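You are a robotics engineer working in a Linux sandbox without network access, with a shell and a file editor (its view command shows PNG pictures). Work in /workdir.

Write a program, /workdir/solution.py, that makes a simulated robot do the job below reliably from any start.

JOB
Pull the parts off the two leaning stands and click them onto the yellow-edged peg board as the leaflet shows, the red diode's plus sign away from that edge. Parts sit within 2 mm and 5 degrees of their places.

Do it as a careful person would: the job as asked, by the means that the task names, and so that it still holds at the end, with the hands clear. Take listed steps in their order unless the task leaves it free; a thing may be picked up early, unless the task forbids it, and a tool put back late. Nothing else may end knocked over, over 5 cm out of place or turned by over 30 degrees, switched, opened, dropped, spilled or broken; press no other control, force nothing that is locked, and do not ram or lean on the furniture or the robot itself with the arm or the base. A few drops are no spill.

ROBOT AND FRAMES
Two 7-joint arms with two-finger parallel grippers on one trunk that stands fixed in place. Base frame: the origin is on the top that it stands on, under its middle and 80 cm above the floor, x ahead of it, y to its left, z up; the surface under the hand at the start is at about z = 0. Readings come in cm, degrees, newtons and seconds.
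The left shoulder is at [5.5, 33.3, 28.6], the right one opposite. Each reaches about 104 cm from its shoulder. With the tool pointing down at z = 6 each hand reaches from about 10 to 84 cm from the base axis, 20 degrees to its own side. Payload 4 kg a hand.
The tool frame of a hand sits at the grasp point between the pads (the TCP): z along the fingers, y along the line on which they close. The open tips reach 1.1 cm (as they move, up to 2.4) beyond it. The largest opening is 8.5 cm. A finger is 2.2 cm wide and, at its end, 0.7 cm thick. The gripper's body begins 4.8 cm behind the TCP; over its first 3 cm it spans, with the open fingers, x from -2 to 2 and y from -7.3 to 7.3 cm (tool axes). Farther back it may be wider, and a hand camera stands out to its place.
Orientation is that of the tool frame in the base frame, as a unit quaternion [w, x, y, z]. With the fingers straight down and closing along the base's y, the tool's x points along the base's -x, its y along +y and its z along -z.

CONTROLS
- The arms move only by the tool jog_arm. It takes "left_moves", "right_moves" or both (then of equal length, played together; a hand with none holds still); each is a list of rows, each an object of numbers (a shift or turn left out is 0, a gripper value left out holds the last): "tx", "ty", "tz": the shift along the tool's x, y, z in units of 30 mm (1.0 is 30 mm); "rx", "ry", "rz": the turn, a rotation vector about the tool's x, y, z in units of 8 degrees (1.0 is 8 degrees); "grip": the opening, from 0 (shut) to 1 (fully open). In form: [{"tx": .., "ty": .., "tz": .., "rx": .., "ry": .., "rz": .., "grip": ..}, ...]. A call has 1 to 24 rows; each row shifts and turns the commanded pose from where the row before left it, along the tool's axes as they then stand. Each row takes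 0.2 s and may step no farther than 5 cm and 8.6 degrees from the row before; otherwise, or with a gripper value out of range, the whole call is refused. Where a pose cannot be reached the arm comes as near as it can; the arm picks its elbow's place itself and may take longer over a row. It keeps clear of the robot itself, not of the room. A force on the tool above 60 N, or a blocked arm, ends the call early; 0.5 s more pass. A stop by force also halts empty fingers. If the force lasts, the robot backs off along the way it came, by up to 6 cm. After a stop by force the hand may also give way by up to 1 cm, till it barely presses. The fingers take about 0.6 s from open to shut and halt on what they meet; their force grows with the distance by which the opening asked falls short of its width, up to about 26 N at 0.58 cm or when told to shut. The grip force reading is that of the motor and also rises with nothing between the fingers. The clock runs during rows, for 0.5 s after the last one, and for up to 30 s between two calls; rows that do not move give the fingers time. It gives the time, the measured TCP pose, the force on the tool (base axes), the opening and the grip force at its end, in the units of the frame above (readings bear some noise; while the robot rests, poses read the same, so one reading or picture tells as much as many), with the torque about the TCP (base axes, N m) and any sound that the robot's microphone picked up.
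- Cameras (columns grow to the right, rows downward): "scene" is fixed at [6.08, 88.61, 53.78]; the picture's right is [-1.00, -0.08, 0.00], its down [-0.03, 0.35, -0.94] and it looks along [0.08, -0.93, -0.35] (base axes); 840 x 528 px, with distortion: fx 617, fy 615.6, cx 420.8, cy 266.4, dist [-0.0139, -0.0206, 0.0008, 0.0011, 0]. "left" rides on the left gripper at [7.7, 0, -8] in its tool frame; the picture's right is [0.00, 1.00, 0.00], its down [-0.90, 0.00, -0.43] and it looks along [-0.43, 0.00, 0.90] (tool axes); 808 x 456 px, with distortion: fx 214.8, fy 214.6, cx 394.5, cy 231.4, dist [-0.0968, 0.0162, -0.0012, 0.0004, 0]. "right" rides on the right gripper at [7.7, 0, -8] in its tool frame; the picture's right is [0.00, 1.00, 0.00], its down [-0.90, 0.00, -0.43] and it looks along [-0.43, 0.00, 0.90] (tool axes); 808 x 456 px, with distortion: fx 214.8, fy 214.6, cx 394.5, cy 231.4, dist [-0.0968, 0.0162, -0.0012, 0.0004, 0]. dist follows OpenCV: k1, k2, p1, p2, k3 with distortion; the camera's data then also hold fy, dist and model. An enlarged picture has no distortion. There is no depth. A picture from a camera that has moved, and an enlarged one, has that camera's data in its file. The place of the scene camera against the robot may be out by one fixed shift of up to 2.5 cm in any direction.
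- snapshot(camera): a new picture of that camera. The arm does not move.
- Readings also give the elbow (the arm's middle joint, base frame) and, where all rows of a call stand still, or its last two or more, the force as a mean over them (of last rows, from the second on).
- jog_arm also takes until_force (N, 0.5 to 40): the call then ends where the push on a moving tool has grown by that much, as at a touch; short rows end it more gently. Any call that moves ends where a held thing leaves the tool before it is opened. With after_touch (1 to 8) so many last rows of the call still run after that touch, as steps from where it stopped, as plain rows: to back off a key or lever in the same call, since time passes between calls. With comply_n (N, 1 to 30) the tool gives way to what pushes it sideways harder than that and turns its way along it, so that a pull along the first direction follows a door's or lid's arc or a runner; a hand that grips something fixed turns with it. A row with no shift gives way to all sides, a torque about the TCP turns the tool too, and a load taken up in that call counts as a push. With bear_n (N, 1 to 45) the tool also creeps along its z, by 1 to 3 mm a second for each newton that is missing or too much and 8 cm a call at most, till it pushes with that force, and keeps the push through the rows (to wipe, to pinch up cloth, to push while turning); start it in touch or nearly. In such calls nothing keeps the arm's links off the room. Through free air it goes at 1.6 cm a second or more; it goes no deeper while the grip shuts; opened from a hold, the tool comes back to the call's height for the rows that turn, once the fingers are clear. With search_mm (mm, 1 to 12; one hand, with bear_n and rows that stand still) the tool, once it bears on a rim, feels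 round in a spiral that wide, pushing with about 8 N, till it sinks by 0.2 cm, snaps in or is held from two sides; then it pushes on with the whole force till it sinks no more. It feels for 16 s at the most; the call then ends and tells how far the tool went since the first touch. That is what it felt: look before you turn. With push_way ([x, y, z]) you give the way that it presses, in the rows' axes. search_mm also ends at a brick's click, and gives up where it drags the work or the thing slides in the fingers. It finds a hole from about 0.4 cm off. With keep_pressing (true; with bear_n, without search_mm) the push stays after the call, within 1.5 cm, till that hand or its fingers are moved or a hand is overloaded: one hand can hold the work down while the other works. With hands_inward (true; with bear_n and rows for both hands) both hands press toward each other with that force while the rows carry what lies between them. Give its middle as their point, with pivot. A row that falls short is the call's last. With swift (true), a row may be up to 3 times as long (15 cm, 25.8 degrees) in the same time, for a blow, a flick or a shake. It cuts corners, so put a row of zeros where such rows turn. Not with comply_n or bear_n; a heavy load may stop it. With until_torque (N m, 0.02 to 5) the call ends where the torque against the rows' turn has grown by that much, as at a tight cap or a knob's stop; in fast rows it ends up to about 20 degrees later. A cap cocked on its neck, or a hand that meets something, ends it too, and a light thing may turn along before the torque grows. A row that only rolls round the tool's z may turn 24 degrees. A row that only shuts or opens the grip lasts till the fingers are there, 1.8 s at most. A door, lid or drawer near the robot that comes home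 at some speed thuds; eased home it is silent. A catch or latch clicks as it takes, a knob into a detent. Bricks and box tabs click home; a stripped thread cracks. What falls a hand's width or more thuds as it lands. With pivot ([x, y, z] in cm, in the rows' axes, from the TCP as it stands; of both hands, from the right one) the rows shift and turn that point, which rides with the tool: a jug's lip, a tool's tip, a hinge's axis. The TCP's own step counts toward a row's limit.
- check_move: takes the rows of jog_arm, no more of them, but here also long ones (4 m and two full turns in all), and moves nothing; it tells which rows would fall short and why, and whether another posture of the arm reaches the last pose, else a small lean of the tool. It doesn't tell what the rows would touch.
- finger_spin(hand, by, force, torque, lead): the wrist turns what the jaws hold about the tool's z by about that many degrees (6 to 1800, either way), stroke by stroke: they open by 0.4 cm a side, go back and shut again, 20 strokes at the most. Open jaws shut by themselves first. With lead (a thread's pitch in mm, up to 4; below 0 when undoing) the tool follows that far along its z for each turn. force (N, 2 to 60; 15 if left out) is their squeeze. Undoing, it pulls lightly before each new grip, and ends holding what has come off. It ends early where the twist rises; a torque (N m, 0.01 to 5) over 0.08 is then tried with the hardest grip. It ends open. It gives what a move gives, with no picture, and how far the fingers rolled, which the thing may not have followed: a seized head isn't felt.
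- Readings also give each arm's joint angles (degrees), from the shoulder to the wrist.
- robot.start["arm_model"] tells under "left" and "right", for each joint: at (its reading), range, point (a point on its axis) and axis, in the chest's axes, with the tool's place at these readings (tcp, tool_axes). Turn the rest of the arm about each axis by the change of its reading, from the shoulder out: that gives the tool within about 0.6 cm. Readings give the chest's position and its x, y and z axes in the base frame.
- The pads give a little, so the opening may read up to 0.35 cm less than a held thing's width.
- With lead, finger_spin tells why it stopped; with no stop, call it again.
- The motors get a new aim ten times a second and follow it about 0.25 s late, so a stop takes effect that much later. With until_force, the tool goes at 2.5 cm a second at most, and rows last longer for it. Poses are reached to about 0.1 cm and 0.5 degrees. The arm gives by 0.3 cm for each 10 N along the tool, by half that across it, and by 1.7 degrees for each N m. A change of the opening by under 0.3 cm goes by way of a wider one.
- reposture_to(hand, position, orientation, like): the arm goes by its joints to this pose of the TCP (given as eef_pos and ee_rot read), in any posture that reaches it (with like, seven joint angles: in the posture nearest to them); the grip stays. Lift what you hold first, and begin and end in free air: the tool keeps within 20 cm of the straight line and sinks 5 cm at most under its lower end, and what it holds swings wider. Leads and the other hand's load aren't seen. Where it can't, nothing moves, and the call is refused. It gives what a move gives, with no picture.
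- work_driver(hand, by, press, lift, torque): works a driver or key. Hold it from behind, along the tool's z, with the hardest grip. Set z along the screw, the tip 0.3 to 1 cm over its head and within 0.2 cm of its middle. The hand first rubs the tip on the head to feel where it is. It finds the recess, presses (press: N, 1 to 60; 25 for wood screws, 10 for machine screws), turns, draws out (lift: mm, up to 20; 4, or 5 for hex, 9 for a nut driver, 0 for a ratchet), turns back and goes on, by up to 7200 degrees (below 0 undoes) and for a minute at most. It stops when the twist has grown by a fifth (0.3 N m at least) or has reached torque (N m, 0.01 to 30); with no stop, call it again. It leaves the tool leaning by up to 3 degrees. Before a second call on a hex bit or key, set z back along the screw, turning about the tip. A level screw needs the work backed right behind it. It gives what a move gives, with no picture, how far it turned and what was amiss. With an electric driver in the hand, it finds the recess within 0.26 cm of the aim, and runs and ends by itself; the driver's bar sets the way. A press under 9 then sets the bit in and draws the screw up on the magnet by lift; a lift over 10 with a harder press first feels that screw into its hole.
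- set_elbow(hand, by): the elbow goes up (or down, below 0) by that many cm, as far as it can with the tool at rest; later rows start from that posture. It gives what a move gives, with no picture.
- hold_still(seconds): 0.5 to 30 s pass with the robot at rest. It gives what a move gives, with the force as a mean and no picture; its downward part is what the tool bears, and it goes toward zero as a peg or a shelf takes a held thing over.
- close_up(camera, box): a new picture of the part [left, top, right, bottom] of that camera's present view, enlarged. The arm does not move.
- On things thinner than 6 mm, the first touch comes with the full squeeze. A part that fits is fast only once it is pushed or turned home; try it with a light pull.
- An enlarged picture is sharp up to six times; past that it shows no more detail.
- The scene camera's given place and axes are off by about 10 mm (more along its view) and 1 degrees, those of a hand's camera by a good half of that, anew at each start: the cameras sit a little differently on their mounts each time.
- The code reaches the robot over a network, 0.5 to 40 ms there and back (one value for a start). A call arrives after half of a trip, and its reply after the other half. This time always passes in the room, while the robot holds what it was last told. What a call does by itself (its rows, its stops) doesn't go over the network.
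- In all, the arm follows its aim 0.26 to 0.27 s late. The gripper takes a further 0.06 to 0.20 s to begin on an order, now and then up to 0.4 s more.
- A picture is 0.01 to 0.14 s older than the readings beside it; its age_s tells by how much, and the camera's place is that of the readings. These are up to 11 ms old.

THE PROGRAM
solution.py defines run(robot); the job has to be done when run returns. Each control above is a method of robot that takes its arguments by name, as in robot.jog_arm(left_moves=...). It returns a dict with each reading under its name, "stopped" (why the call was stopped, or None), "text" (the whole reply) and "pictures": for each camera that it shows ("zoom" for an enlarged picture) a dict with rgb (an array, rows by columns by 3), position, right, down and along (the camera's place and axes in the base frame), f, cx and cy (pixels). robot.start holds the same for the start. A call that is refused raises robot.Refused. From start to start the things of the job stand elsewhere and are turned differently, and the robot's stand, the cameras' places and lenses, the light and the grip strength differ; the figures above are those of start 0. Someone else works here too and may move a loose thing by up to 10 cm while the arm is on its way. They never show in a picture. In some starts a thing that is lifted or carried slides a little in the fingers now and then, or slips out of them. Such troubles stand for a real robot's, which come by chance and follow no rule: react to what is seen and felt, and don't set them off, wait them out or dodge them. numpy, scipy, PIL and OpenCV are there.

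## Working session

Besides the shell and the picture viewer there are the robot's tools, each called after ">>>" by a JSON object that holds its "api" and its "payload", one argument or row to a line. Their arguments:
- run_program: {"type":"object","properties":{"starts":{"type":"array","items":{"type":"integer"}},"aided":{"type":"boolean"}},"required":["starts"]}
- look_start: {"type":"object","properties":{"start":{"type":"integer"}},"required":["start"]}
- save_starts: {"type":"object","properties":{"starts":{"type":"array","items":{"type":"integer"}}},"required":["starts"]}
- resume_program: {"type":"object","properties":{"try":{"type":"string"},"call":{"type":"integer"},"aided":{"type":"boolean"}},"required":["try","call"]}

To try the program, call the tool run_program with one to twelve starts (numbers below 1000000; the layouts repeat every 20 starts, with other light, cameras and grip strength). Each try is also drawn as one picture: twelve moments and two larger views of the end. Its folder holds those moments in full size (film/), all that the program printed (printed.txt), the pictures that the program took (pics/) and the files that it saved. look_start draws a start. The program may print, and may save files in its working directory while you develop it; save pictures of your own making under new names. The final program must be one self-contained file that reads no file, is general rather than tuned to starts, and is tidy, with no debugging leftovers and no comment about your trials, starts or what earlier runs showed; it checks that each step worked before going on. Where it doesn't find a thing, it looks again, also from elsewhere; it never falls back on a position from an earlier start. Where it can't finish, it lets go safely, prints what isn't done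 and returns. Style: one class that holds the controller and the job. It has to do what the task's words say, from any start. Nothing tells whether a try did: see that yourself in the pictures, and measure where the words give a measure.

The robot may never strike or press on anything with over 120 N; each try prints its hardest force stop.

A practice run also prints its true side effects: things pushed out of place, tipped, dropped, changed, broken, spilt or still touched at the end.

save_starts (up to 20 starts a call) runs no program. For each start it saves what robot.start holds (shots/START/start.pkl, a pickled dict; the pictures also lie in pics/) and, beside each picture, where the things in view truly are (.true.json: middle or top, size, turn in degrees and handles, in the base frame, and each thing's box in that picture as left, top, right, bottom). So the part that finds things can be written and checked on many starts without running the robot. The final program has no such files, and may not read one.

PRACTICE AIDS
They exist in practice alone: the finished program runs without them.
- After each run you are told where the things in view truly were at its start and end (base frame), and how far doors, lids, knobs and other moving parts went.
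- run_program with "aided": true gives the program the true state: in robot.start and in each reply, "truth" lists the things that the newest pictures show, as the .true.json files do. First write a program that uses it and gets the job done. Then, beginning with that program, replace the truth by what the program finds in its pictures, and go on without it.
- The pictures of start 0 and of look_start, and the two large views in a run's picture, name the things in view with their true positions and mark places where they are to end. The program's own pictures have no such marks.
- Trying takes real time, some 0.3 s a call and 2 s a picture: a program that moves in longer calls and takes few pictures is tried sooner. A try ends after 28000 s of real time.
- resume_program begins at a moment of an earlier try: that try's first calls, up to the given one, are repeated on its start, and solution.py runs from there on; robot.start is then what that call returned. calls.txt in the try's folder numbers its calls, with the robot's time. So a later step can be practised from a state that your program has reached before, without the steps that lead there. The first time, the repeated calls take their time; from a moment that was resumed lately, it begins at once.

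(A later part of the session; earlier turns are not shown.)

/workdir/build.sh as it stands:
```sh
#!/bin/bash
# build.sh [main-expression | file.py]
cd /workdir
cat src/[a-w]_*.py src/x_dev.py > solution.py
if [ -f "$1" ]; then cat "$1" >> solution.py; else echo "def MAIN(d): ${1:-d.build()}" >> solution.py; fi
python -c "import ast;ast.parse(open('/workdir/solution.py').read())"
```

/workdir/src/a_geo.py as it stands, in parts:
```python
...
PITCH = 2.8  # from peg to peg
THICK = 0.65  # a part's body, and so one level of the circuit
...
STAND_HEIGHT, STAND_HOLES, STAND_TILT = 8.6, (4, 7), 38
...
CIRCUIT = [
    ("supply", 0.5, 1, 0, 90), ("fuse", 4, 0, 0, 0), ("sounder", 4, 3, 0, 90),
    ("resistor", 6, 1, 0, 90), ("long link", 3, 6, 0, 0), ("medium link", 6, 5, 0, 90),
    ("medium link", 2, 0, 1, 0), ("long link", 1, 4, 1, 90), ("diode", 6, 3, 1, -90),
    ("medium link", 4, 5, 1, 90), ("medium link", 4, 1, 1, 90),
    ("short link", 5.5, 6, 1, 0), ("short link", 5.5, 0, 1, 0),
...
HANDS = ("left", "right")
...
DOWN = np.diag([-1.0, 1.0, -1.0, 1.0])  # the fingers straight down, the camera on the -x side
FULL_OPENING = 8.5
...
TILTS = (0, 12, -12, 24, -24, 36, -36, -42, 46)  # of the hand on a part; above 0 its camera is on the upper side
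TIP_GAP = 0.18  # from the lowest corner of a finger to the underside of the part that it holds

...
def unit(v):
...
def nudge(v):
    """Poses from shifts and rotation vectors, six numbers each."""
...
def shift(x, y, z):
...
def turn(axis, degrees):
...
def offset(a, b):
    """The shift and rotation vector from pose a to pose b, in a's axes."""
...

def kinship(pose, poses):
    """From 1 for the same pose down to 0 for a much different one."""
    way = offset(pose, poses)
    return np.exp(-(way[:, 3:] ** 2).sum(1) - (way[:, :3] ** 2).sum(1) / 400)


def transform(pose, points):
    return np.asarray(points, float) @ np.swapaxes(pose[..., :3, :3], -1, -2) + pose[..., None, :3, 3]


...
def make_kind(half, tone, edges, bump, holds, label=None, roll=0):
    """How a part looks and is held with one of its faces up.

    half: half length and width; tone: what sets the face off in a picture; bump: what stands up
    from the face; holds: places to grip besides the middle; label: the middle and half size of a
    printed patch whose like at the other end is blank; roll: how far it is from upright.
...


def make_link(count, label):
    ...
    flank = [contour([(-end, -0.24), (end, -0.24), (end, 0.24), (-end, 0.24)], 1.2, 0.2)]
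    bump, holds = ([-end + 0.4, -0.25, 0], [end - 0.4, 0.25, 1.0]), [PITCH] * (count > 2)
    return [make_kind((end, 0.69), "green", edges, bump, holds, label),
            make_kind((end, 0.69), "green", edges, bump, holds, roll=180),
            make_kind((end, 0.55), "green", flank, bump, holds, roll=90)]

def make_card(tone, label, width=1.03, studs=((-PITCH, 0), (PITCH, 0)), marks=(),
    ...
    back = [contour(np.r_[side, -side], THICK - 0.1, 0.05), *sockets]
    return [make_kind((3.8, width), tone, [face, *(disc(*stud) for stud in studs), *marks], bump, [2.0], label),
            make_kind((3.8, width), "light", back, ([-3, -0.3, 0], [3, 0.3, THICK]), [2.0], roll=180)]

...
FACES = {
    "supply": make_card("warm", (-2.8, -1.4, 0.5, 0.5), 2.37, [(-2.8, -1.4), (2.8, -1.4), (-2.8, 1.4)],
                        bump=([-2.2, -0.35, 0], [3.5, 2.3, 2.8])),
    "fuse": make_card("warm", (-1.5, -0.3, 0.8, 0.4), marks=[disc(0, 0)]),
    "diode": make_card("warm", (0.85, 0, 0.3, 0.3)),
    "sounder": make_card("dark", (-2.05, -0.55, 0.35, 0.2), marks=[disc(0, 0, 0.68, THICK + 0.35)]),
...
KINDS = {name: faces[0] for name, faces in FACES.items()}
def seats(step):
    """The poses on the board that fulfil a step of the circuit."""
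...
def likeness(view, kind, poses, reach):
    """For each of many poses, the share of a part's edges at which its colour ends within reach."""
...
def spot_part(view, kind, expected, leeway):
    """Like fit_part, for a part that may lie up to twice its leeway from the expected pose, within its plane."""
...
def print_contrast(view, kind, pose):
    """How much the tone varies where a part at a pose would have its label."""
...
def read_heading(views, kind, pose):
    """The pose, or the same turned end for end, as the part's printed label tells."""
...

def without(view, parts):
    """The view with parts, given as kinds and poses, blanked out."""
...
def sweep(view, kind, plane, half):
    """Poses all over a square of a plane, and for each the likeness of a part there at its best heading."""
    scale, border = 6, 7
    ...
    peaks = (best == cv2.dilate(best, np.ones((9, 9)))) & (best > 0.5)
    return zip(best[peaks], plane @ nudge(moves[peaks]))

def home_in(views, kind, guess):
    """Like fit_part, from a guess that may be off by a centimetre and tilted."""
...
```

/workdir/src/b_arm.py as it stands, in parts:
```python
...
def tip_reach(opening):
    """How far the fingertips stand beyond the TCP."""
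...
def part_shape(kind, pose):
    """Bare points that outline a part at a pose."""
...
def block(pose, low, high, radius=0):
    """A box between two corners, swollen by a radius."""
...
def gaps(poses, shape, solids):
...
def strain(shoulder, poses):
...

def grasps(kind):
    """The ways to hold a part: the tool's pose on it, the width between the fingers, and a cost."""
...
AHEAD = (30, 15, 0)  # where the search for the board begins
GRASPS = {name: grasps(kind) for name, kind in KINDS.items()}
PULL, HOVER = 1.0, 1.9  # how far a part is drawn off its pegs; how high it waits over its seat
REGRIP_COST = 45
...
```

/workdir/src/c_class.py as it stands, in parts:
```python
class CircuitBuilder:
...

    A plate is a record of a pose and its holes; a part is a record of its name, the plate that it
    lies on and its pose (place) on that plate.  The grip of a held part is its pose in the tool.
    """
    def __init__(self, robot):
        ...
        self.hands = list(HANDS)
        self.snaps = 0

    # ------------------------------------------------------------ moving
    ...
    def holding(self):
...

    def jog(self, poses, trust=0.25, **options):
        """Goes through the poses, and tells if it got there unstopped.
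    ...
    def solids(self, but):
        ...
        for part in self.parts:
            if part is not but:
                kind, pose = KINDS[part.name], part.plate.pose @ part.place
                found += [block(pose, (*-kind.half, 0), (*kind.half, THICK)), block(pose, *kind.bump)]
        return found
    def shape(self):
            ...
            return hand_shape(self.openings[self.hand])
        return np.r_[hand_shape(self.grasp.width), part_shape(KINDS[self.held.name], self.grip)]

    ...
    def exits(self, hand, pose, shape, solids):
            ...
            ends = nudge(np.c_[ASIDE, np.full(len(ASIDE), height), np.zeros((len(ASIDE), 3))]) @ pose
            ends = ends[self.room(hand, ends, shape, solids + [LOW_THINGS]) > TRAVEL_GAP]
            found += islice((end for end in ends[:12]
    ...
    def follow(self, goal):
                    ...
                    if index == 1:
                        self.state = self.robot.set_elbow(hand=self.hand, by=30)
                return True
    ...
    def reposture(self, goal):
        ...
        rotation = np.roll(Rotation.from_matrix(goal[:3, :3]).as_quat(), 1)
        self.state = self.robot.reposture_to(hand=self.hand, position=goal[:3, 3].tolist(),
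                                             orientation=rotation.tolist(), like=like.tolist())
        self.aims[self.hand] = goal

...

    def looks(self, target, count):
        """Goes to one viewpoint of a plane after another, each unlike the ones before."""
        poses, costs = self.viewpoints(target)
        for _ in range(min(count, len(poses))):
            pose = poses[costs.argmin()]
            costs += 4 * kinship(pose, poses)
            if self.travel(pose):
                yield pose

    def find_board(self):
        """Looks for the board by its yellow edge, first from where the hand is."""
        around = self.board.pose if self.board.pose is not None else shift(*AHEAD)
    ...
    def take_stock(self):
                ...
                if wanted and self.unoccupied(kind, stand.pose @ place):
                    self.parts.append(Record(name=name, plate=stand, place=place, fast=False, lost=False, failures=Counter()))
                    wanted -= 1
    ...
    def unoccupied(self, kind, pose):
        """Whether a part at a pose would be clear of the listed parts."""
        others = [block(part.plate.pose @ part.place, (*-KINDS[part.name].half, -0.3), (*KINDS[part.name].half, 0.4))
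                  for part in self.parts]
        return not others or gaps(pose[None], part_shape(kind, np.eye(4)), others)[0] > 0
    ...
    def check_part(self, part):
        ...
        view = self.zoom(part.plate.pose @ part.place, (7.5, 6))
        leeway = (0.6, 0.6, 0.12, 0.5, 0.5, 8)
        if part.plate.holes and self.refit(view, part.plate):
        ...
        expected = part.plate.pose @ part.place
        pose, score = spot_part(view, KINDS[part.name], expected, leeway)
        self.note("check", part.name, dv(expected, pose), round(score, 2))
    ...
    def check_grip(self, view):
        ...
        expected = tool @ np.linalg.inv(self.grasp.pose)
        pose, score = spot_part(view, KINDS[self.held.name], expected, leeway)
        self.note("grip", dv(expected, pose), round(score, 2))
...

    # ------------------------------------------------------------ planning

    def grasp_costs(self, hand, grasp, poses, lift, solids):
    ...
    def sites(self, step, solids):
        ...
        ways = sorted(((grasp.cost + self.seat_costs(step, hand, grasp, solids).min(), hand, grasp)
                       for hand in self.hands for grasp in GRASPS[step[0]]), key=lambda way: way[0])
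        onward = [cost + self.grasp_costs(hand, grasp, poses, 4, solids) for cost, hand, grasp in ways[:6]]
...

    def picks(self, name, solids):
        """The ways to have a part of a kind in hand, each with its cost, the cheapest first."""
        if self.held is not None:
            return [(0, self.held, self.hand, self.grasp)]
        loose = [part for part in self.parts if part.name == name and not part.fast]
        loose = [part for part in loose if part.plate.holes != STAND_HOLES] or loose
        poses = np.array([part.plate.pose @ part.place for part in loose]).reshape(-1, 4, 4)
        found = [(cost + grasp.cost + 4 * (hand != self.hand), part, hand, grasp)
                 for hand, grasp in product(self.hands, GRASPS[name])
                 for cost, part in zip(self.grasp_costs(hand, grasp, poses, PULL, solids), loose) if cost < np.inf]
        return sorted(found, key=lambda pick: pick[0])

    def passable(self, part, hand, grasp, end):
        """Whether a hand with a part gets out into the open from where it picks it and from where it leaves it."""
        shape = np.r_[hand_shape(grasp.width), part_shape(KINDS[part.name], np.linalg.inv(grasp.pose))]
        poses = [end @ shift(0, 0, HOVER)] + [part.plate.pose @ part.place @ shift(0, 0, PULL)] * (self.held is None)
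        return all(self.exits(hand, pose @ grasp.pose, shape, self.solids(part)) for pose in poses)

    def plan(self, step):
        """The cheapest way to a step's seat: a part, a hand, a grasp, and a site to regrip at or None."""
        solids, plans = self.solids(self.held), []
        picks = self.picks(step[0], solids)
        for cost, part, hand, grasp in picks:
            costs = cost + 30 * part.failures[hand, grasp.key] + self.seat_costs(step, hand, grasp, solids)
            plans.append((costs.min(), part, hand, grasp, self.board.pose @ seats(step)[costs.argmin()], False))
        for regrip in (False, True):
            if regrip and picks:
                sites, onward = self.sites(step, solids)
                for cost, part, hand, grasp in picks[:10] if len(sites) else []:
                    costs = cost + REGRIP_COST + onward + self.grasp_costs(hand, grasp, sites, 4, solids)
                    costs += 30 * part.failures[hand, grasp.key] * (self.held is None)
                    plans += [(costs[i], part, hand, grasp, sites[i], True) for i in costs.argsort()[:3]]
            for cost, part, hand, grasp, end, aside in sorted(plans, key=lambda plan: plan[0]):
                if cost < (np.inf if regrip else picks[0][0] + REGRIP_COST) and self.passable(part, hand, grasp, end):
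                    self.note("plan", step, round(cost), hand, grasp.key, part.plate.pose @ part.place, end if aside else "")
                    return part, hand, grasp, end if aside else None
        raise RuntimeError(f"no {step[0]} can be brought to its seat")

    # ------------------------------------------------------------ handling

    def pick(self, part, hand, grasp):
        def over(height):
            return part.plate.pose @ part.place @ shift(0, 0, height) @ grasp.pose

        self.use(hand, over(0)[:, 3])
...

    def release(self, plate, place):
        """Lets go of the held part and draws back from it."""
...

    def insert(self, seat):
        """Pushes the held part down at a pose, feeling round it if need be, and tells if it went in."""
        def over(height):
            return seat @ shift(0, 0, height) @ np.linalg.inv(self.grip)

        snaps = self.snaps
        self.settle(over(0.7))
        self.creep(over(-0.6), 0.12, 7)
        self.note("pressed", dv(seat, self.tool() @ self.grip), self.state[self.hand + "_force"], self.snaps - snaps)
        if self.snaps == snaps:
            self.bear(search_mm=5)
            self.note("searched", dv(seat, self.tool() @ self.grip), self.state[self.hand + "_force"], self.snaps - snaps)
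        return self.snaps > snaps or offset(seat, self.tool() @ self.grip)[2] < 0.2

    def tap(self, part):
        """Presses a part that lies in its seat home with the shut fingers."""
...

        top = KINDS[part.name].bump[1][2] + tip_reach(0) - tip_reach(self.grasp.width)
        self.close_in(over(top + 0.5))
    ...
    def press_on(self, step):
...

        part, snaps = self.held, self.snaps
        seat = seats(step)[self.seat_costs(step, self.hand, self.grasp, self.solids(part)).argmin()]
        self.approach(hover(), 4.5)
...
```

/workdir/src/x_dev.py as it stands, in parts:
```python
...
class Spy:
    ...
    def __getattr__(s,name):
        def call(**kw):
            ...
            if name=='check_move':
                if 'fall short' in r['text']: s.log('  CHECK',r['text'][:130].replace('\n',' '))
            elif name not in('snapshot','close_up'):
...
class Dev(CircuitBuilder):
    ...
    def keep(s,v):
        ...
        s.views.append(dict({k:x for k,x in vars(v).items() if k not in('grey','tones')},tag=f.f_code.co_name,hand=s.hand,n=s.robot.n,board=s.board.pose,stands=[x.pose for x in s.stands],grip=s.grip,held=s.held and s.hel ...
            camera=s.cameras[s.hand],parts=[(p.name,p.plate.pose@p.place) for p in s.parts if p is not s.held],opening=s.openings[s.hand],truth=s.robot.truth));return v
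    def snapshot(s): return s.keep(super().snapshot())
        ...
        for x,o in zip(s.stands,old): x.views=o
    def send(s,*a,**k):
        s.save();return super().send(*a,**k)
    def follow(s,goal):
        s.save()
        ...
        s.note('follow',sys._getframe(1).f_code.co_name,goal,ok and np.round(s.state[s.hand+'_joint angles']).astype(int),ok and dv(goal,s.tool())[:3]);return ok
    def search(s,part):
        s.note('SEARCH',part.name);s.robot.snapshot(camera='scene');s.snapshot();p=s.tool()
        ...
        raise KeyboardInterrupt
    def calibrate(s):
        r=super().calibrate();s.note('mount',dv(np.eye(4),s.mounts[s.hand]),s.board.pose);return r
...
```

View /workdir/v/a.png

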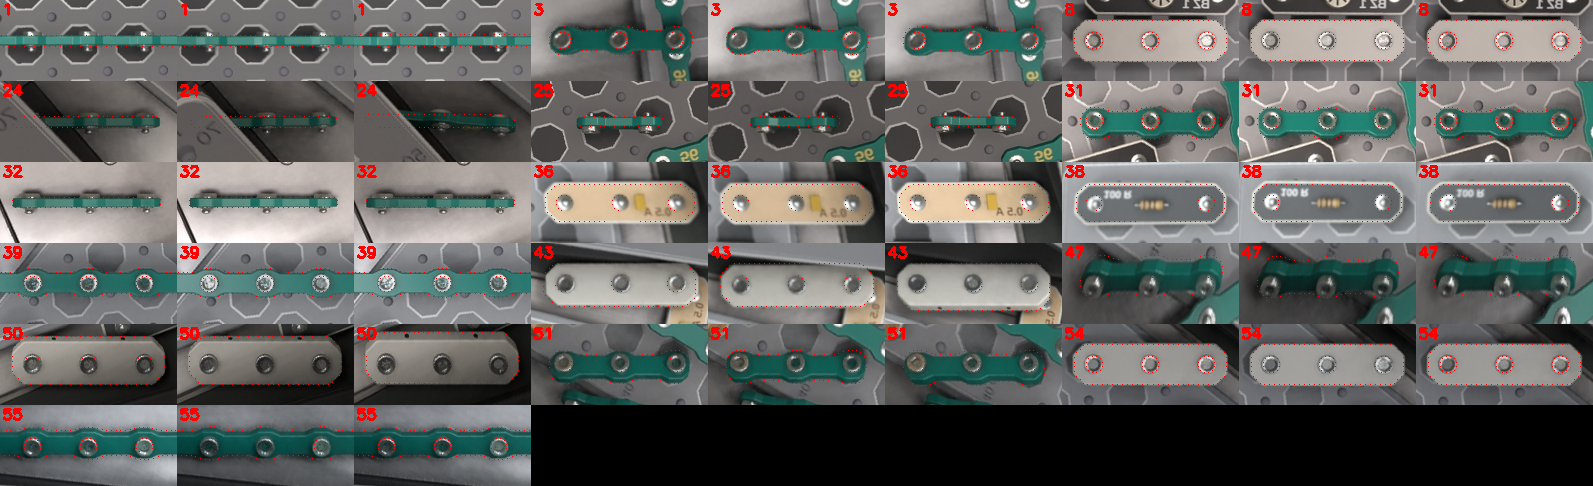

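```bash
cd /workdir && python - <<'EOF'
def sub(s,a,b,n=1):
    assert s.count(a)>=1,a
    return s.replace(a,b)
def cut(s,a,b,new):
    i=s.index(a);j=s.index(b,i) if b else len(s)
    return s[:i]+new+s[j:]

s=open('src/a_geo.py').read()
s=sub(s,'''    face; holds: places to grip besides the middle;''' if False else 'from the face; holds: places to grip besides the middle;','from the face; holds: where along it to grip;')
s=sub(s,'''    bump, holds = ([-end + 0.4, -0.25, 0], [end - 0.4, 0.25, 1.0]), [PITCH] * (count > 2)
    return [make_kind((end, 0.69), "green", edges, bump, holds, label),
            make_kind((end, 0.69), "green", edges, bump, holds, roll=180),
            make_kind((end, 0.55), "green", flank, bump, holds, roll=90)]''','''    bump = ([-end + 0.4, -0.25, 0], [end - 0.4, 0.25, 1.0])
    holds = (0, PITCH, -PITCH) if count > 2 else (HANDS_APART / 2, -HANDS_APART / 2)
    return [make_kind((end, 0.69), "green", edges, bump, holds if count > 2 else (0,), label),
            make_kind((end, 0.69), "green", edges, bump, holds, roll=180),
            make_kind((end, 0.55), "green", flank, bump, holds, roll=90)]''')
s=sub(s,'*marks], bump, [2.0], label),','*marks], bump, (0, 2, -2), label),')
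s=sub(s,'[3, 0.3, THICK]), [2.0], roll=180)]','[3, 0.3, THICK]), (0, 2, -2), roll=180)]')
s=sub(s,'''TIP_GAP = 0.18''','''HANDS_APART = 2.7  # along a part that passes from one to the other
TIP_GAP = 0.18''')
s=cut(s,'def kinship(','def transform(','''def kinship(pose, poses):
    """From 1 for the same pose down to 0 for a much different one."""
    way = offset(pose, poses)
    return np.exp(-(way[:, 3:] ** 2).sum(1) - (way[:, :3] ** 2).sum(1) / 400)


''')
s=sub(s,'''def without(view, parts):''','''def read_face(views, name, pose):
    """Whether a flat part is upright or upside down, as its print tells, and its pose."""
    upright, underside = FACES[name][:2]
    pose = read_heading(views, upright, pose)
    printed = np.median([print_contrast(view, upright, pose) for view in views]) > 0.025
    return upright if printed else underside, pose


def without(view, parts):''')
s=sub(s,'''    return zip(best[peaks], plane @ nudge(moves[peaks]))''','''    return plane @ nudge(moves[peaks])''')
s=sub(s,'''    """Poses all over a square of a plane, and for each the likeness of a part there at its best heading."""''','''    """The poses on a square of a plane at which a part's outline fits better than close by."""''')
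open('src/a_geo.py','w').write(s)

s=open('src/b_arm.py').read()
s=cut(s,'def grasps(kind):','LOW_THINGS','''def make_grasp(kind, heading, hold, tilt):
    """A way to hold a part: the tool's pose on it, the width between the fingers, and a cost."""
    lengthwise = heading % 180 > 0
    width = 2 * kind.half[0 if lengthwise else 1]
    slope = np.tan(np.radians(abs(tilt))) + 1e-6
    corner = min(1.1, (1 / slope - slope) / 6)  # so that the patch of contact is centred
    side = np.copysign(1, tilt)
    pose = (shift(hold, 0, TIP_GAP) @ turn("z", heading) @ shift(side * corner, 0, 0) @ turn("y", tilt) @ DOWN
            @ shift(side * 1.1, 0, -tip_reach(width)))
    return Record(pose=pose, width=width, opening=width + 0.8, lengthwise=lengthwise, hold=hold, tilt=tilt,
                  key=(heading, hold, tilt), cost=max(0.5 * tilt, -1.2 * tilt) + 15 * lengthwise + 25 * (hold != 0))


def grasps(kind):
    ways = [*product((0, 180), kind.holds, TILTS), *product((90, 270), (0,), TILTS)]
    return [grasp for grasp in (make_grasp(kind, *way) for way in ways) if grasp.width < FULL_OPENING - 0.7]


''')
s=sub(s,'''GRASPS = {name: grasps(kind) for name, kind in KINDS.items()}
''','''MEETING = (38, 0, 40)  # where a part passes from hand to hand
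''')
open('src/b_arm.py','w').write(s)

s=open('src/c_class.py').read()
s=sub(s,'''a part is a record of its name, the plate that it
    lies on and its pose (place) on that plate.  The grip of a held part is its pose in the tool.''','''a part is a record of its name, the face that is up
    (kind), the plate that it lies on and its pose on that plate (place).  The grip of a held part is
    its pose in the tool.''')
s=sub(s,'''        self.snaps = 0
''','''        self.snapped, self.failures = False, Counter()  # in the present step
''')
s=cut(s,'    def send(','    def jog(','''    def heed(self, reply):
        """Takes in the readings and sounds of a move."""
        self.state = reply
        self.snapped |= "snap" in reply["text"]
        if self.held is not None and not self.holding():
            part, self.held = self.held, None
            self.aims[self.hand] = self.tool()
            part.plate, part.place, part.lost = self.table, self.tool() @ self.grip, True
            raise RuntimeError(f"the {part.name} has slipped out of the fingers")

    def send(self, rows, **options):
        self.heed(self.robot.jog_arm(**{self.hand + "_moves": rows}, **options))
        return self.state["stopped"]

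''')
s=sub(s,'''            if part is not but:
                kind, pose = KINDS[part.name], part.plate.pose @ part.place
''','''            if part is not but and not part.lost:
                kind, pose = part.kind, pose_of(part)
''')
s=sub(s,'part_shape(KINDS[self.held.name], self.grip)]','part_shape(self.held.kind, self.grip)]')
s=sub(s,'self.state = self.robot.set_elbow(hand=self.hand, by=30)','self.heed(self.robot.set_elbow(hand=self.hand, by=30))')
s=sub(s,'''        self.state = self.robot.reposture_to(hand=self.hand, position=goal[:3, 3].tolist(),
                                             orientation=rotation.tolist(), like=like.tolist())
''','''        self.heed(self.robot.reposture_to(hand=self.hand, position=goal[:3, 3].tolist(),
                                          orientation=rotation.tolist(), like=like.tolist()))
''')
s=cut(s,'    def looks(','    def find_board(','''    def looks(self, target, count):
        """Goes to one viewpoint of a plane after another, each with the camera elsewhere."""
        poses, costs = self.viewpoints(target)
        ways = unit((poses @ self.cameras[self.hand] - target)[:, :3, 3])
        for _ in range(min(count, len(poses))):
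            best = costs.argmin()
            costs += 4 * np.exp(-6 * ((ways - ways[best]) ** 2).sum(1)) + kinship(poses[best], poses)
            if self.travel(poses[best]):
                yield poses[best]

''')
s=sub(s,'''Record(name=name, plate=stand, place=place, fast=False, lost=False, failures=Counter())''','''Record(name=name, kind=kind, plate=stand, place=place, fast=False, lost=False)''')
s=sub(s,'''block(part.plate.pose @ part.place, (*-KINDS[part.name].half, -0.3), (*KINDS[part.name].half, 0.4))
                  for part in self.parts]''','''block(pose_of(part), (*-part.kind.half, -0.3), (*part.kind.half, 0.4)) for part in self.parts]''')
s=sub(s,'leeway = (0.6, 0.6, 0.12, 0.5, 0.5, 8)','leeway = (0.6, 0.6, 0.15, 0.5, 1.5, 8)')
s=sub(s,'spot_part(view, KINDS[part.name], expected, leeway)','spot_part(view, part.kind, expected, leeway)')
s=sub(s,'spot_part(view, KINDS[self.held.name], expected, leeway)','spot_part(view, self.held.kind, expected, leeway)')
s=s.replace('part.plate.pose @ part.place','pose_of(part)')
s=sub(s,'''    # ------------------------------------------------------------ planning
''','''    def has_room(self, kind, pose):
        """Whether a part at a pose would lie outside all that is known to be solid."""
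        spine = pose @ nudge([(x, 0, THICK / 2, 0, 0, 0) for x in np.linspace(-1, 1, 9) * (kind.half[0] - 0.5)])
        return (gaps(spine, np.zeros((1, 4)), self.solids(None)) < -0.05).sum() < 3

    def guesses(self, views, kind, middle):
        """The likeliest few poses of a stray part near a point."""
        known = [(part.kind, pose_of(part)) for part in self.parts
                 if not part.lost and kind.tone in (part.kind.tone, "light")]
        views = [without(view, known) for view in views]
        planes = [shift(*middle[:2], z) for z in (0, 1.5)]
        planes += [stand.pose @ shift(0, 0, 0.3) for stand in self.stands
                   if np.linalg.norm(stand.pose[:2, 3] - middle[:2]) < 25]
        poses = [pose for view, plane in product(views, planes) for pose in sweep(view, kind, plane, 16)]
        poses.sort(key=lambda pose: -sum(likeness(view, kind, pose[None], reach)[0]
                                         for view, reach in product(views, (0.2, 0.4))))
        found = []
        for pose in poses:
            if len(found) < 3 and all(np.linalg.norm((pose - other)[:3, 3]) > 1.5 for other in found):
                found += [pose] * int(self.has_room(kind, pose))
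        return found

    def best_fit(self, views, guesses):
        """Of guesses (kind and pose) at a stray part, the score, kind and pose of that which the views bear out."""
        fits = [(kind, *home_in(views, kind, pose)) for kind, pose in guesses]
        fits = [(score, kind, pose) for kind, pose, score in fits if self.has_room(kind, pose)]
        return max(fits, key=lambda fit: fit[0], default=(0, None, None))

    def ground(self, pose):
        """The plane on which a stray part lies, brought to its place."""
        under = [stand.pose for stand in self.stands if (np.abs(offset(stand.pose, pose)[:3]) < (7, 12, 2)).all()]
        plane = np.array(under[0] if under else np.eye(4))
        plane[:3, 3] = pose[:3, 3]
        return plane

    def search(self, part, step):
        """Looks for a lost part, first where it was lost, and notes how it lies."""
        places = [shift(*pose_of(part)[:2, 3], 2), self.board.pose, *(stand.pose for stand in self.stands),
                  *(shift(x, 0, 0) @ self.board.pose for x in (-18, 14))]
        faces = FACES[part.name]
        for hand, place in product(sorted(self.hands, key=lambda hand: hand != self.hand), places):
            self.use(hand, place[:, 3])
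            views = [self.zoom(place, (15, 15)) for _ in self.looks(place, 3)]
            if len(views) < 2:
                continue
            guesses = [(kind, pose) for kind in faces for pose in self.guesses(views, kind, place[:3, 3])]
            score, kind, pose = self.best_fit(views, guesses + [(faces[0], self.board.pose @ seats(step)[0])])
            self.note("SEARCH", part.name, place, score, kind and kind.roll, pose)
            if score < 0.55:
                continue
            views = [self.zoom(pose, (7.5, 7.5)) for _ in self.looks(self.ground(pose), 3)]
            score, kind, pose = self.best_fit(views, [(kind, pose) for kind in faces if len(views) > 1])
            if score > 0.68:
                if kind.tone == faces[0].tone and kind.roll != 90:
                    kind, pose = read_face(views, part.name, pose)
                self.note("FOUND", score, kind.roll, pose, self.true(part.name, pose))
                # A part that lies rolled is gripped half upright, so that the lower finger clears the ground.
                lie = np.linalg.inv(self.ground(pose)) @ pose
                place = pose @ turn("x", -0.4 * np.degrees(np.arctan2(lie[2, 1], lie[2, 2])))
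                part.kind, part.plate, part.place, part.lost = kind, self.table, place, False
                return
        raise LookupError(f"the {part.name} is nowhere to be seen")

    # ------------------------------------------------------------ planning
''')
s=sub(s,'for grasp in GRASPS[step[0]]), key','for grasp in grasps(KINDS[step[0]])), key')
s=cut(s,'    def picks(','    def passable(','''    def picks(self, name, solids):
        """The ways to have a part of a kind in hand, each with its cost, the cheapest first."""
        if self.held is not None:
            return [(0, self.held, self.hand, self.grasp)]
        loose = [part for part in self.parts if part.name == name and not part.fast]
        loose = [part for part in loose if part.plate.holes != STAND_HOLES][:1] or loose
        if not loose:
            raise LookupError(f"no {name} has been seen on the stands")
        poses = np.array([pose_of(part) for part in loose])
        found = [(cost + grasp.cost + 4 * (hand != self.hand) + self.penalty(hand, grasp), part, hand, grasp)
                 for hand, grasp in product(self.hands, grasps(loose[0].kind))
                 for cost, part in zip(self.grasp_costs(hand, grasp, poses, PULL, solids), loose) if cost < np.inf]
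        return sorted(found, key=lambda pick: pick[0])

    def penalty(self, hand, grasp):
        return 40 * self.failures[hand, grasp.key] ** 2

''')
s=sub(s,'part_shape(KINDS[part.name], np.linalg.inv(grasp.pose))','part_shape(part.kind, np.linalg.inv(grasp.pose))')
s=cut(s,'    def plan(','    # ------------------------------------------------------------ handling','''    def plan(self, step):
        """The cheapest way to a step's seat: a part, a hand, a grasp, and a site to regrip at or None."""
        solids, plans = self.solids(self.held), []
        picks = self.picks(step[0], solids)
        for cost, part, hand, grasp in picks:
            if part.kind.roll:
                if self.held is not None or self.passable(part, hand, grasp, pose_of(part)):
                    self.note("plan flip", round(cost), hand, grasp.key)
                    return part, hand, grasp, None
                continue
            costs = cost + self.seat_costs(step, hand, grasp, solids)
            costs += self.penalty(hand, grasp) * (self.held is not None)
            plans.append((costs.min(), part, hand, grasp, self.board.pose @ seats(step)[costs.argmin()], False))
        for regrip in (False, True) if plans else ():
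            if regrip:
                sites, onward = self.sites(step, solids)
                for cost, part, hand, grasp in picks[:10] if len(sites) else []:
                    costs = cost + REGRIP_COST + onward + self.grasp_costs(hand, grasp, sites, 4, solids)
                    plans += [(costs[i], part, hand, grasp, sites[i], True) for i in costs.argsort()[:3]]
            for cost, part, hand, grasp, end, aside in sorted(plans, key=lambda plan: plan[0]):
                if cost < (np.inf if regrip else picks[0][0] + REGRIP_COST) and self.passable(part, hand, grasp, end):
                    self.note("plan", step, round(cost), hand, grasp.key, pose_of(part), end if aside else "")
                    return part, hand, grasp, end if aside else None
        raise RuntimeError(f"no {step[0]} can be brought to its seat")

''')
s=cut(s,'    def pick(','    def release(','''    def grab(self, part, grasp):
        """Shuts the fingers on a part."""
        def over(height):
            return pose_of(part) @ shift(0, 0, height) @ grasp.pose

        self.set_opening(grasp.opening)
        self.approach(over(PULL), 4.5)
        if not self.check_part(part):
            part.lost = True
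            raise RuntimeError(f"the {part.name} is not where it was")
        self.close_in(over(PULL))
        self.settle(over(PULL))
        self.creep(over(0), 0.2, 6)
        self.note("at", dv(over(0), self.tool()))
        self.grasp = grasp
        self.set_opening(0)
        self.note("closed", self.state[self.hand + "_opening"], round(grasp.width, 2), self.state[self.hand + "_force"])
        if not self.holding():
            self.set_opening(grasp.opening)
            self.creep(over(PULL))
            part.lost = part.plate is self.table
            raise RuntimeError(f"the fingers missed the {part.name}")
        self.held, self.grip = part, np.linalg.inv(grasp.pose)

    def pick(self, part, hand, grasp):
        self.use(hand, pose_of(part)[:, 3])
        self.grab(part, grasp)
        if not self.creep(pose_of(part) @ shift(0, 0, PULL) @ grasp.pose, 0.25, 20):
            raise RuntimeError(f"the {part.name} does not come off")

    def hand_over(self):
        """Passes the held part to the other hand, which so gets it by another face."""
        def easiest(hand, ways, tool):
            return min(ways, key=lambda way: strain(self.shoulders[hand], tool(way)[None]))

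        part, giver, taker = self.held, self.hand, HANDS[self.hand == HANDS[0]]
        kind, given, grip = part.kind, self.grasp, self.grip
        lean = turn("x", np.sign(self.shoulders[taker][1]) * kind.roll / 2)
        meeting = easiest(giver, [shift(*MEETING) @ lean @ turn("z", heading) @ np.linalg.inv(grip)
                                  for heading in (0, 180)], lambda pose: pose)
        if not self.travel(meeting):
            raise RuntimeError(f"the {giver} hand finds no way to the {taker}")
        self.check_grip(self.zoom(self.tool() @ self.grip, (7.5, 4)))
        grip, lying = self.grip, self.tool() @ self.grip
        middle = lying @ shift(0, 0, THICK / 2 if kind.roll == 180 else 0.69)
        pose = max((middle @ turn("x", roll) @ shift(0, 0, -THICK / 2) for roll in (kind.roll, -kind.roll)),
                   key=lambda pose: pose[:3, 2] @ self.shoulders[taker])
        fingers = self.tool() @ np.linalg.inv(given.pose) @ shift(given.hold, 0, 0)
        upright = KINDS[part.name]
        self.hand, self.held = taker, None
        try:
            self.parked.discard(taker)
            self.reposture(easiest(taker, [pose @ turn("z", heading) @ shift(0, 0, 10) @ DOWN for heading in (0, 180)],
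                                   lambda pose: pose))
            view = self.zoom(pose, (7.5, 4))
            part.kind, part.place = read_face([view], part.name, spot_part(view, upright, pose, LOOSE)[0])
            part.plate, taken = self.table, offset(part.place, fingers)[0]
            hold = 0 if given.lengthwise else taken - np.copysign(HANDS_APART, taken)
            self.note("handover", part.kind.roll, dv(pose, part.place), taken, hold)
            self.grab(part, easiest(taker, [make_grasp(upright, heading, hold, 0) for heading in (0, 180)],
                                    lambda grasp: part.place @ grasp.pose))
        except (RuntimeError, self.robot.Refused):
            self.creep(self.aims[taker] @ shift(0, 0, -7), 1)
            self.park()
            self.hand, self.held, self.grasp, self.grip = giver, part, given, grip
            part.kind, part.lost = kind, False
            raise
        self.hand, self.held = giver, None
        self.set_opening(given.opening + 0.7)
        self.creep(self.aims[giver] @ shift(0, 0, -9), 1)
        self.park()
        self.hand, self.held = taker, part

''')
s=cut(s,'    def insert(','    def tap(','''    def insert(self, seat):
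        """Pushes the held part down at a pose, feeling round it if need be, and tells if it went in."""
        def over(height):
            return seat @ shift(0, 0, height) @ np.linalg.inv(self.grip)

        self.settle(over(0.7))
        self.creep(over(-0.6), 0.12, 7)
        self.note("pressed", dv(seat, self.tool() @ self.grip), self.state[self.hand + "_force"], self.snapped)
        if not self.snapped:
            self.bear(search_mm=5)
            self.note("searched", dv(seat, self.tool() @ self.grip), self.state[self.hand + "_force"], self.snapped)
        return self.snapped or offset(seat, self.tool() @ self.grip)[2] < 0.2

''')
s=sub(s,'top = KINDS[part.name].bump','top = part.kind.bump')
s=sub(s,'part, snaps = self.held, self.snaps\n','part = self.held\n')
s=cut(s,'''        if self.snaps == snaps:
            self.tap(part)''',None,'''        if not self.snapped:
            self.tap(part)
        self.approach(self.aims[self.hand], 4)
        part.lost = not self.check_part(part)
        if part.lost or not self.snapped:
            raise RuntimeError(f"the {part.name} does not click on")

    # ------------------------------------------------------------ the job

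    def recover(self, step):
        """Draws back into the open and looks where things are now."""
        self.approach(self.aims[self.hand], 4)
        if not self.find_board():
            raise RuntimeError("the board is not to be seen")
        for part in self.parts:
            if part.lost:
                self.search(part, step)

    def is_done(self, step):
        """Whether a part has clicked and is seen in the step's seat; if so, it is noted as fast."""
        for part, seat in product(self.parts, seats(step)):
            if self.snapped and part.name == step[0] and part is not self.held and not part.lost:
                if np.linalg.norm(offset(self.board.pose @ seat, pose_of(part)) * (1, 1, 1, 2, 2, 4)) < 0.7:
                    part.plate, part.place, part.fast = self.board, seat, True
                    return True
        return False

    def advance(self, step):
        """Brings a part one move nearer to the step's seat."""
        part, hand, grasp, site = self.plan(step)
        self.failures[hand, grasp.key] += 1
        if self.held is None:
            self.pick(part, hand, grasp)
        if part.kind.roll:
            self.hand_over()
        elif site is None:
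            self.press_on(step)
        else:
            self.put_down(site)
        self.failures[hand, grasp.key] -= 1

    def do_step(self, step):
        self.snapped, self.failures, upset = False, Counter(), False
        for _ in range(ATTEMPTS):
            try:
                if upset:
                    self.recover(step)
                else:
                    self.advance(step)
                upset = False
            except (RuntimeError, self.robot.Refused) as trouble:
                self.note("TROUBLE", trouble)
                upset = True
            if self.is_done(step):
                return
        raise RuntimeError(f"the {step[0]} could not be put on")

    def build(self):
        self.survey()
        for step in CIRCUIT:
            self.do_step(step)
        self.park()
''')
s=sub(s,'leeway = (0.6, 0.6, 0.15, 0.5, 1.5, 8)','leeway = LOOSE')
open('src/c_class.py','w').write(s)
s=open('src/b_arm.py').read()
s+='''ATTEMPTS = 30
LOOSE = (0.6, 0.6, 0.15, 0.5, 1.5, 8)  # the leeway of a part that is not on pegs


def pose_of(part):
    return part.plate.pose @ part.place
'''
open('src/b_arm.py','w').write(s)

s=open('src/x_dev.py').read()
s=cut(s,'    def search(','    def calibrate(','''    def true(s,name,pose):
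        T=s.robot.snapshot(camera=s.hand).get('truth') or []
        T=[t for t in T if t['name'].startswith(name)]
        if T:
            t=min(T,key=lambda t:np.linalg.norm(t['centre']-pose[:3,3]));return 'true',offset(pose,shift(*t['centre']))[:3],t['yaw'],t['tilt']
''')
s=s.replace("parts=[(p.name,p.plate.pose@p.place) for p in s.parts if p is not s.held]","parts=[(p.name,p.plate.pose@p.place) for p in s.parts if p is not s.held and not p.lost],roll=s.held and s.held.kind.roll")
s=s.replace("s.save();return super().send","return super().send").replace("        s.save()\n","")
s=s.replace("r['text'][:130]","r['text'][:200]")
open('src/x_dev.py','w').write(s)
EOF
./build.sh && grep -n "GRASPS\|snaps\|failures" src/[abc]*.py | head -20
```

```text
src/c_class.py:27:        self.snapped, self.failures = False, Counter()  # in the present step
src/c_class.py:221:    def snapshot(self):
src/c_class.py:222:        return make_view(self.robot.snapshot(camera=self.hand)["pictures"][self.hand], self.mounts[self.hand])
src/c_class.py:261:            for guess in board_guesses(self.snapshot()):
src/c_class.py:285:                wide.append(self.snapshot())
src/c_class.py:299:            for guess in stand_guesses(self.snapshot(), near[:, 3], self.leaflet):
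src/c_class.py:494:        return 40 * self.failures[hand, grasp.key] ** 2
src/c_class.py:700:        self.failures[hand, grasp.key] += 1
src/c_class.py:709:        self.failures[hand, grasp.key] -= 1
src/c_class.py:712:        self.snapped, self.failures, upset = False, Counter(), False
```

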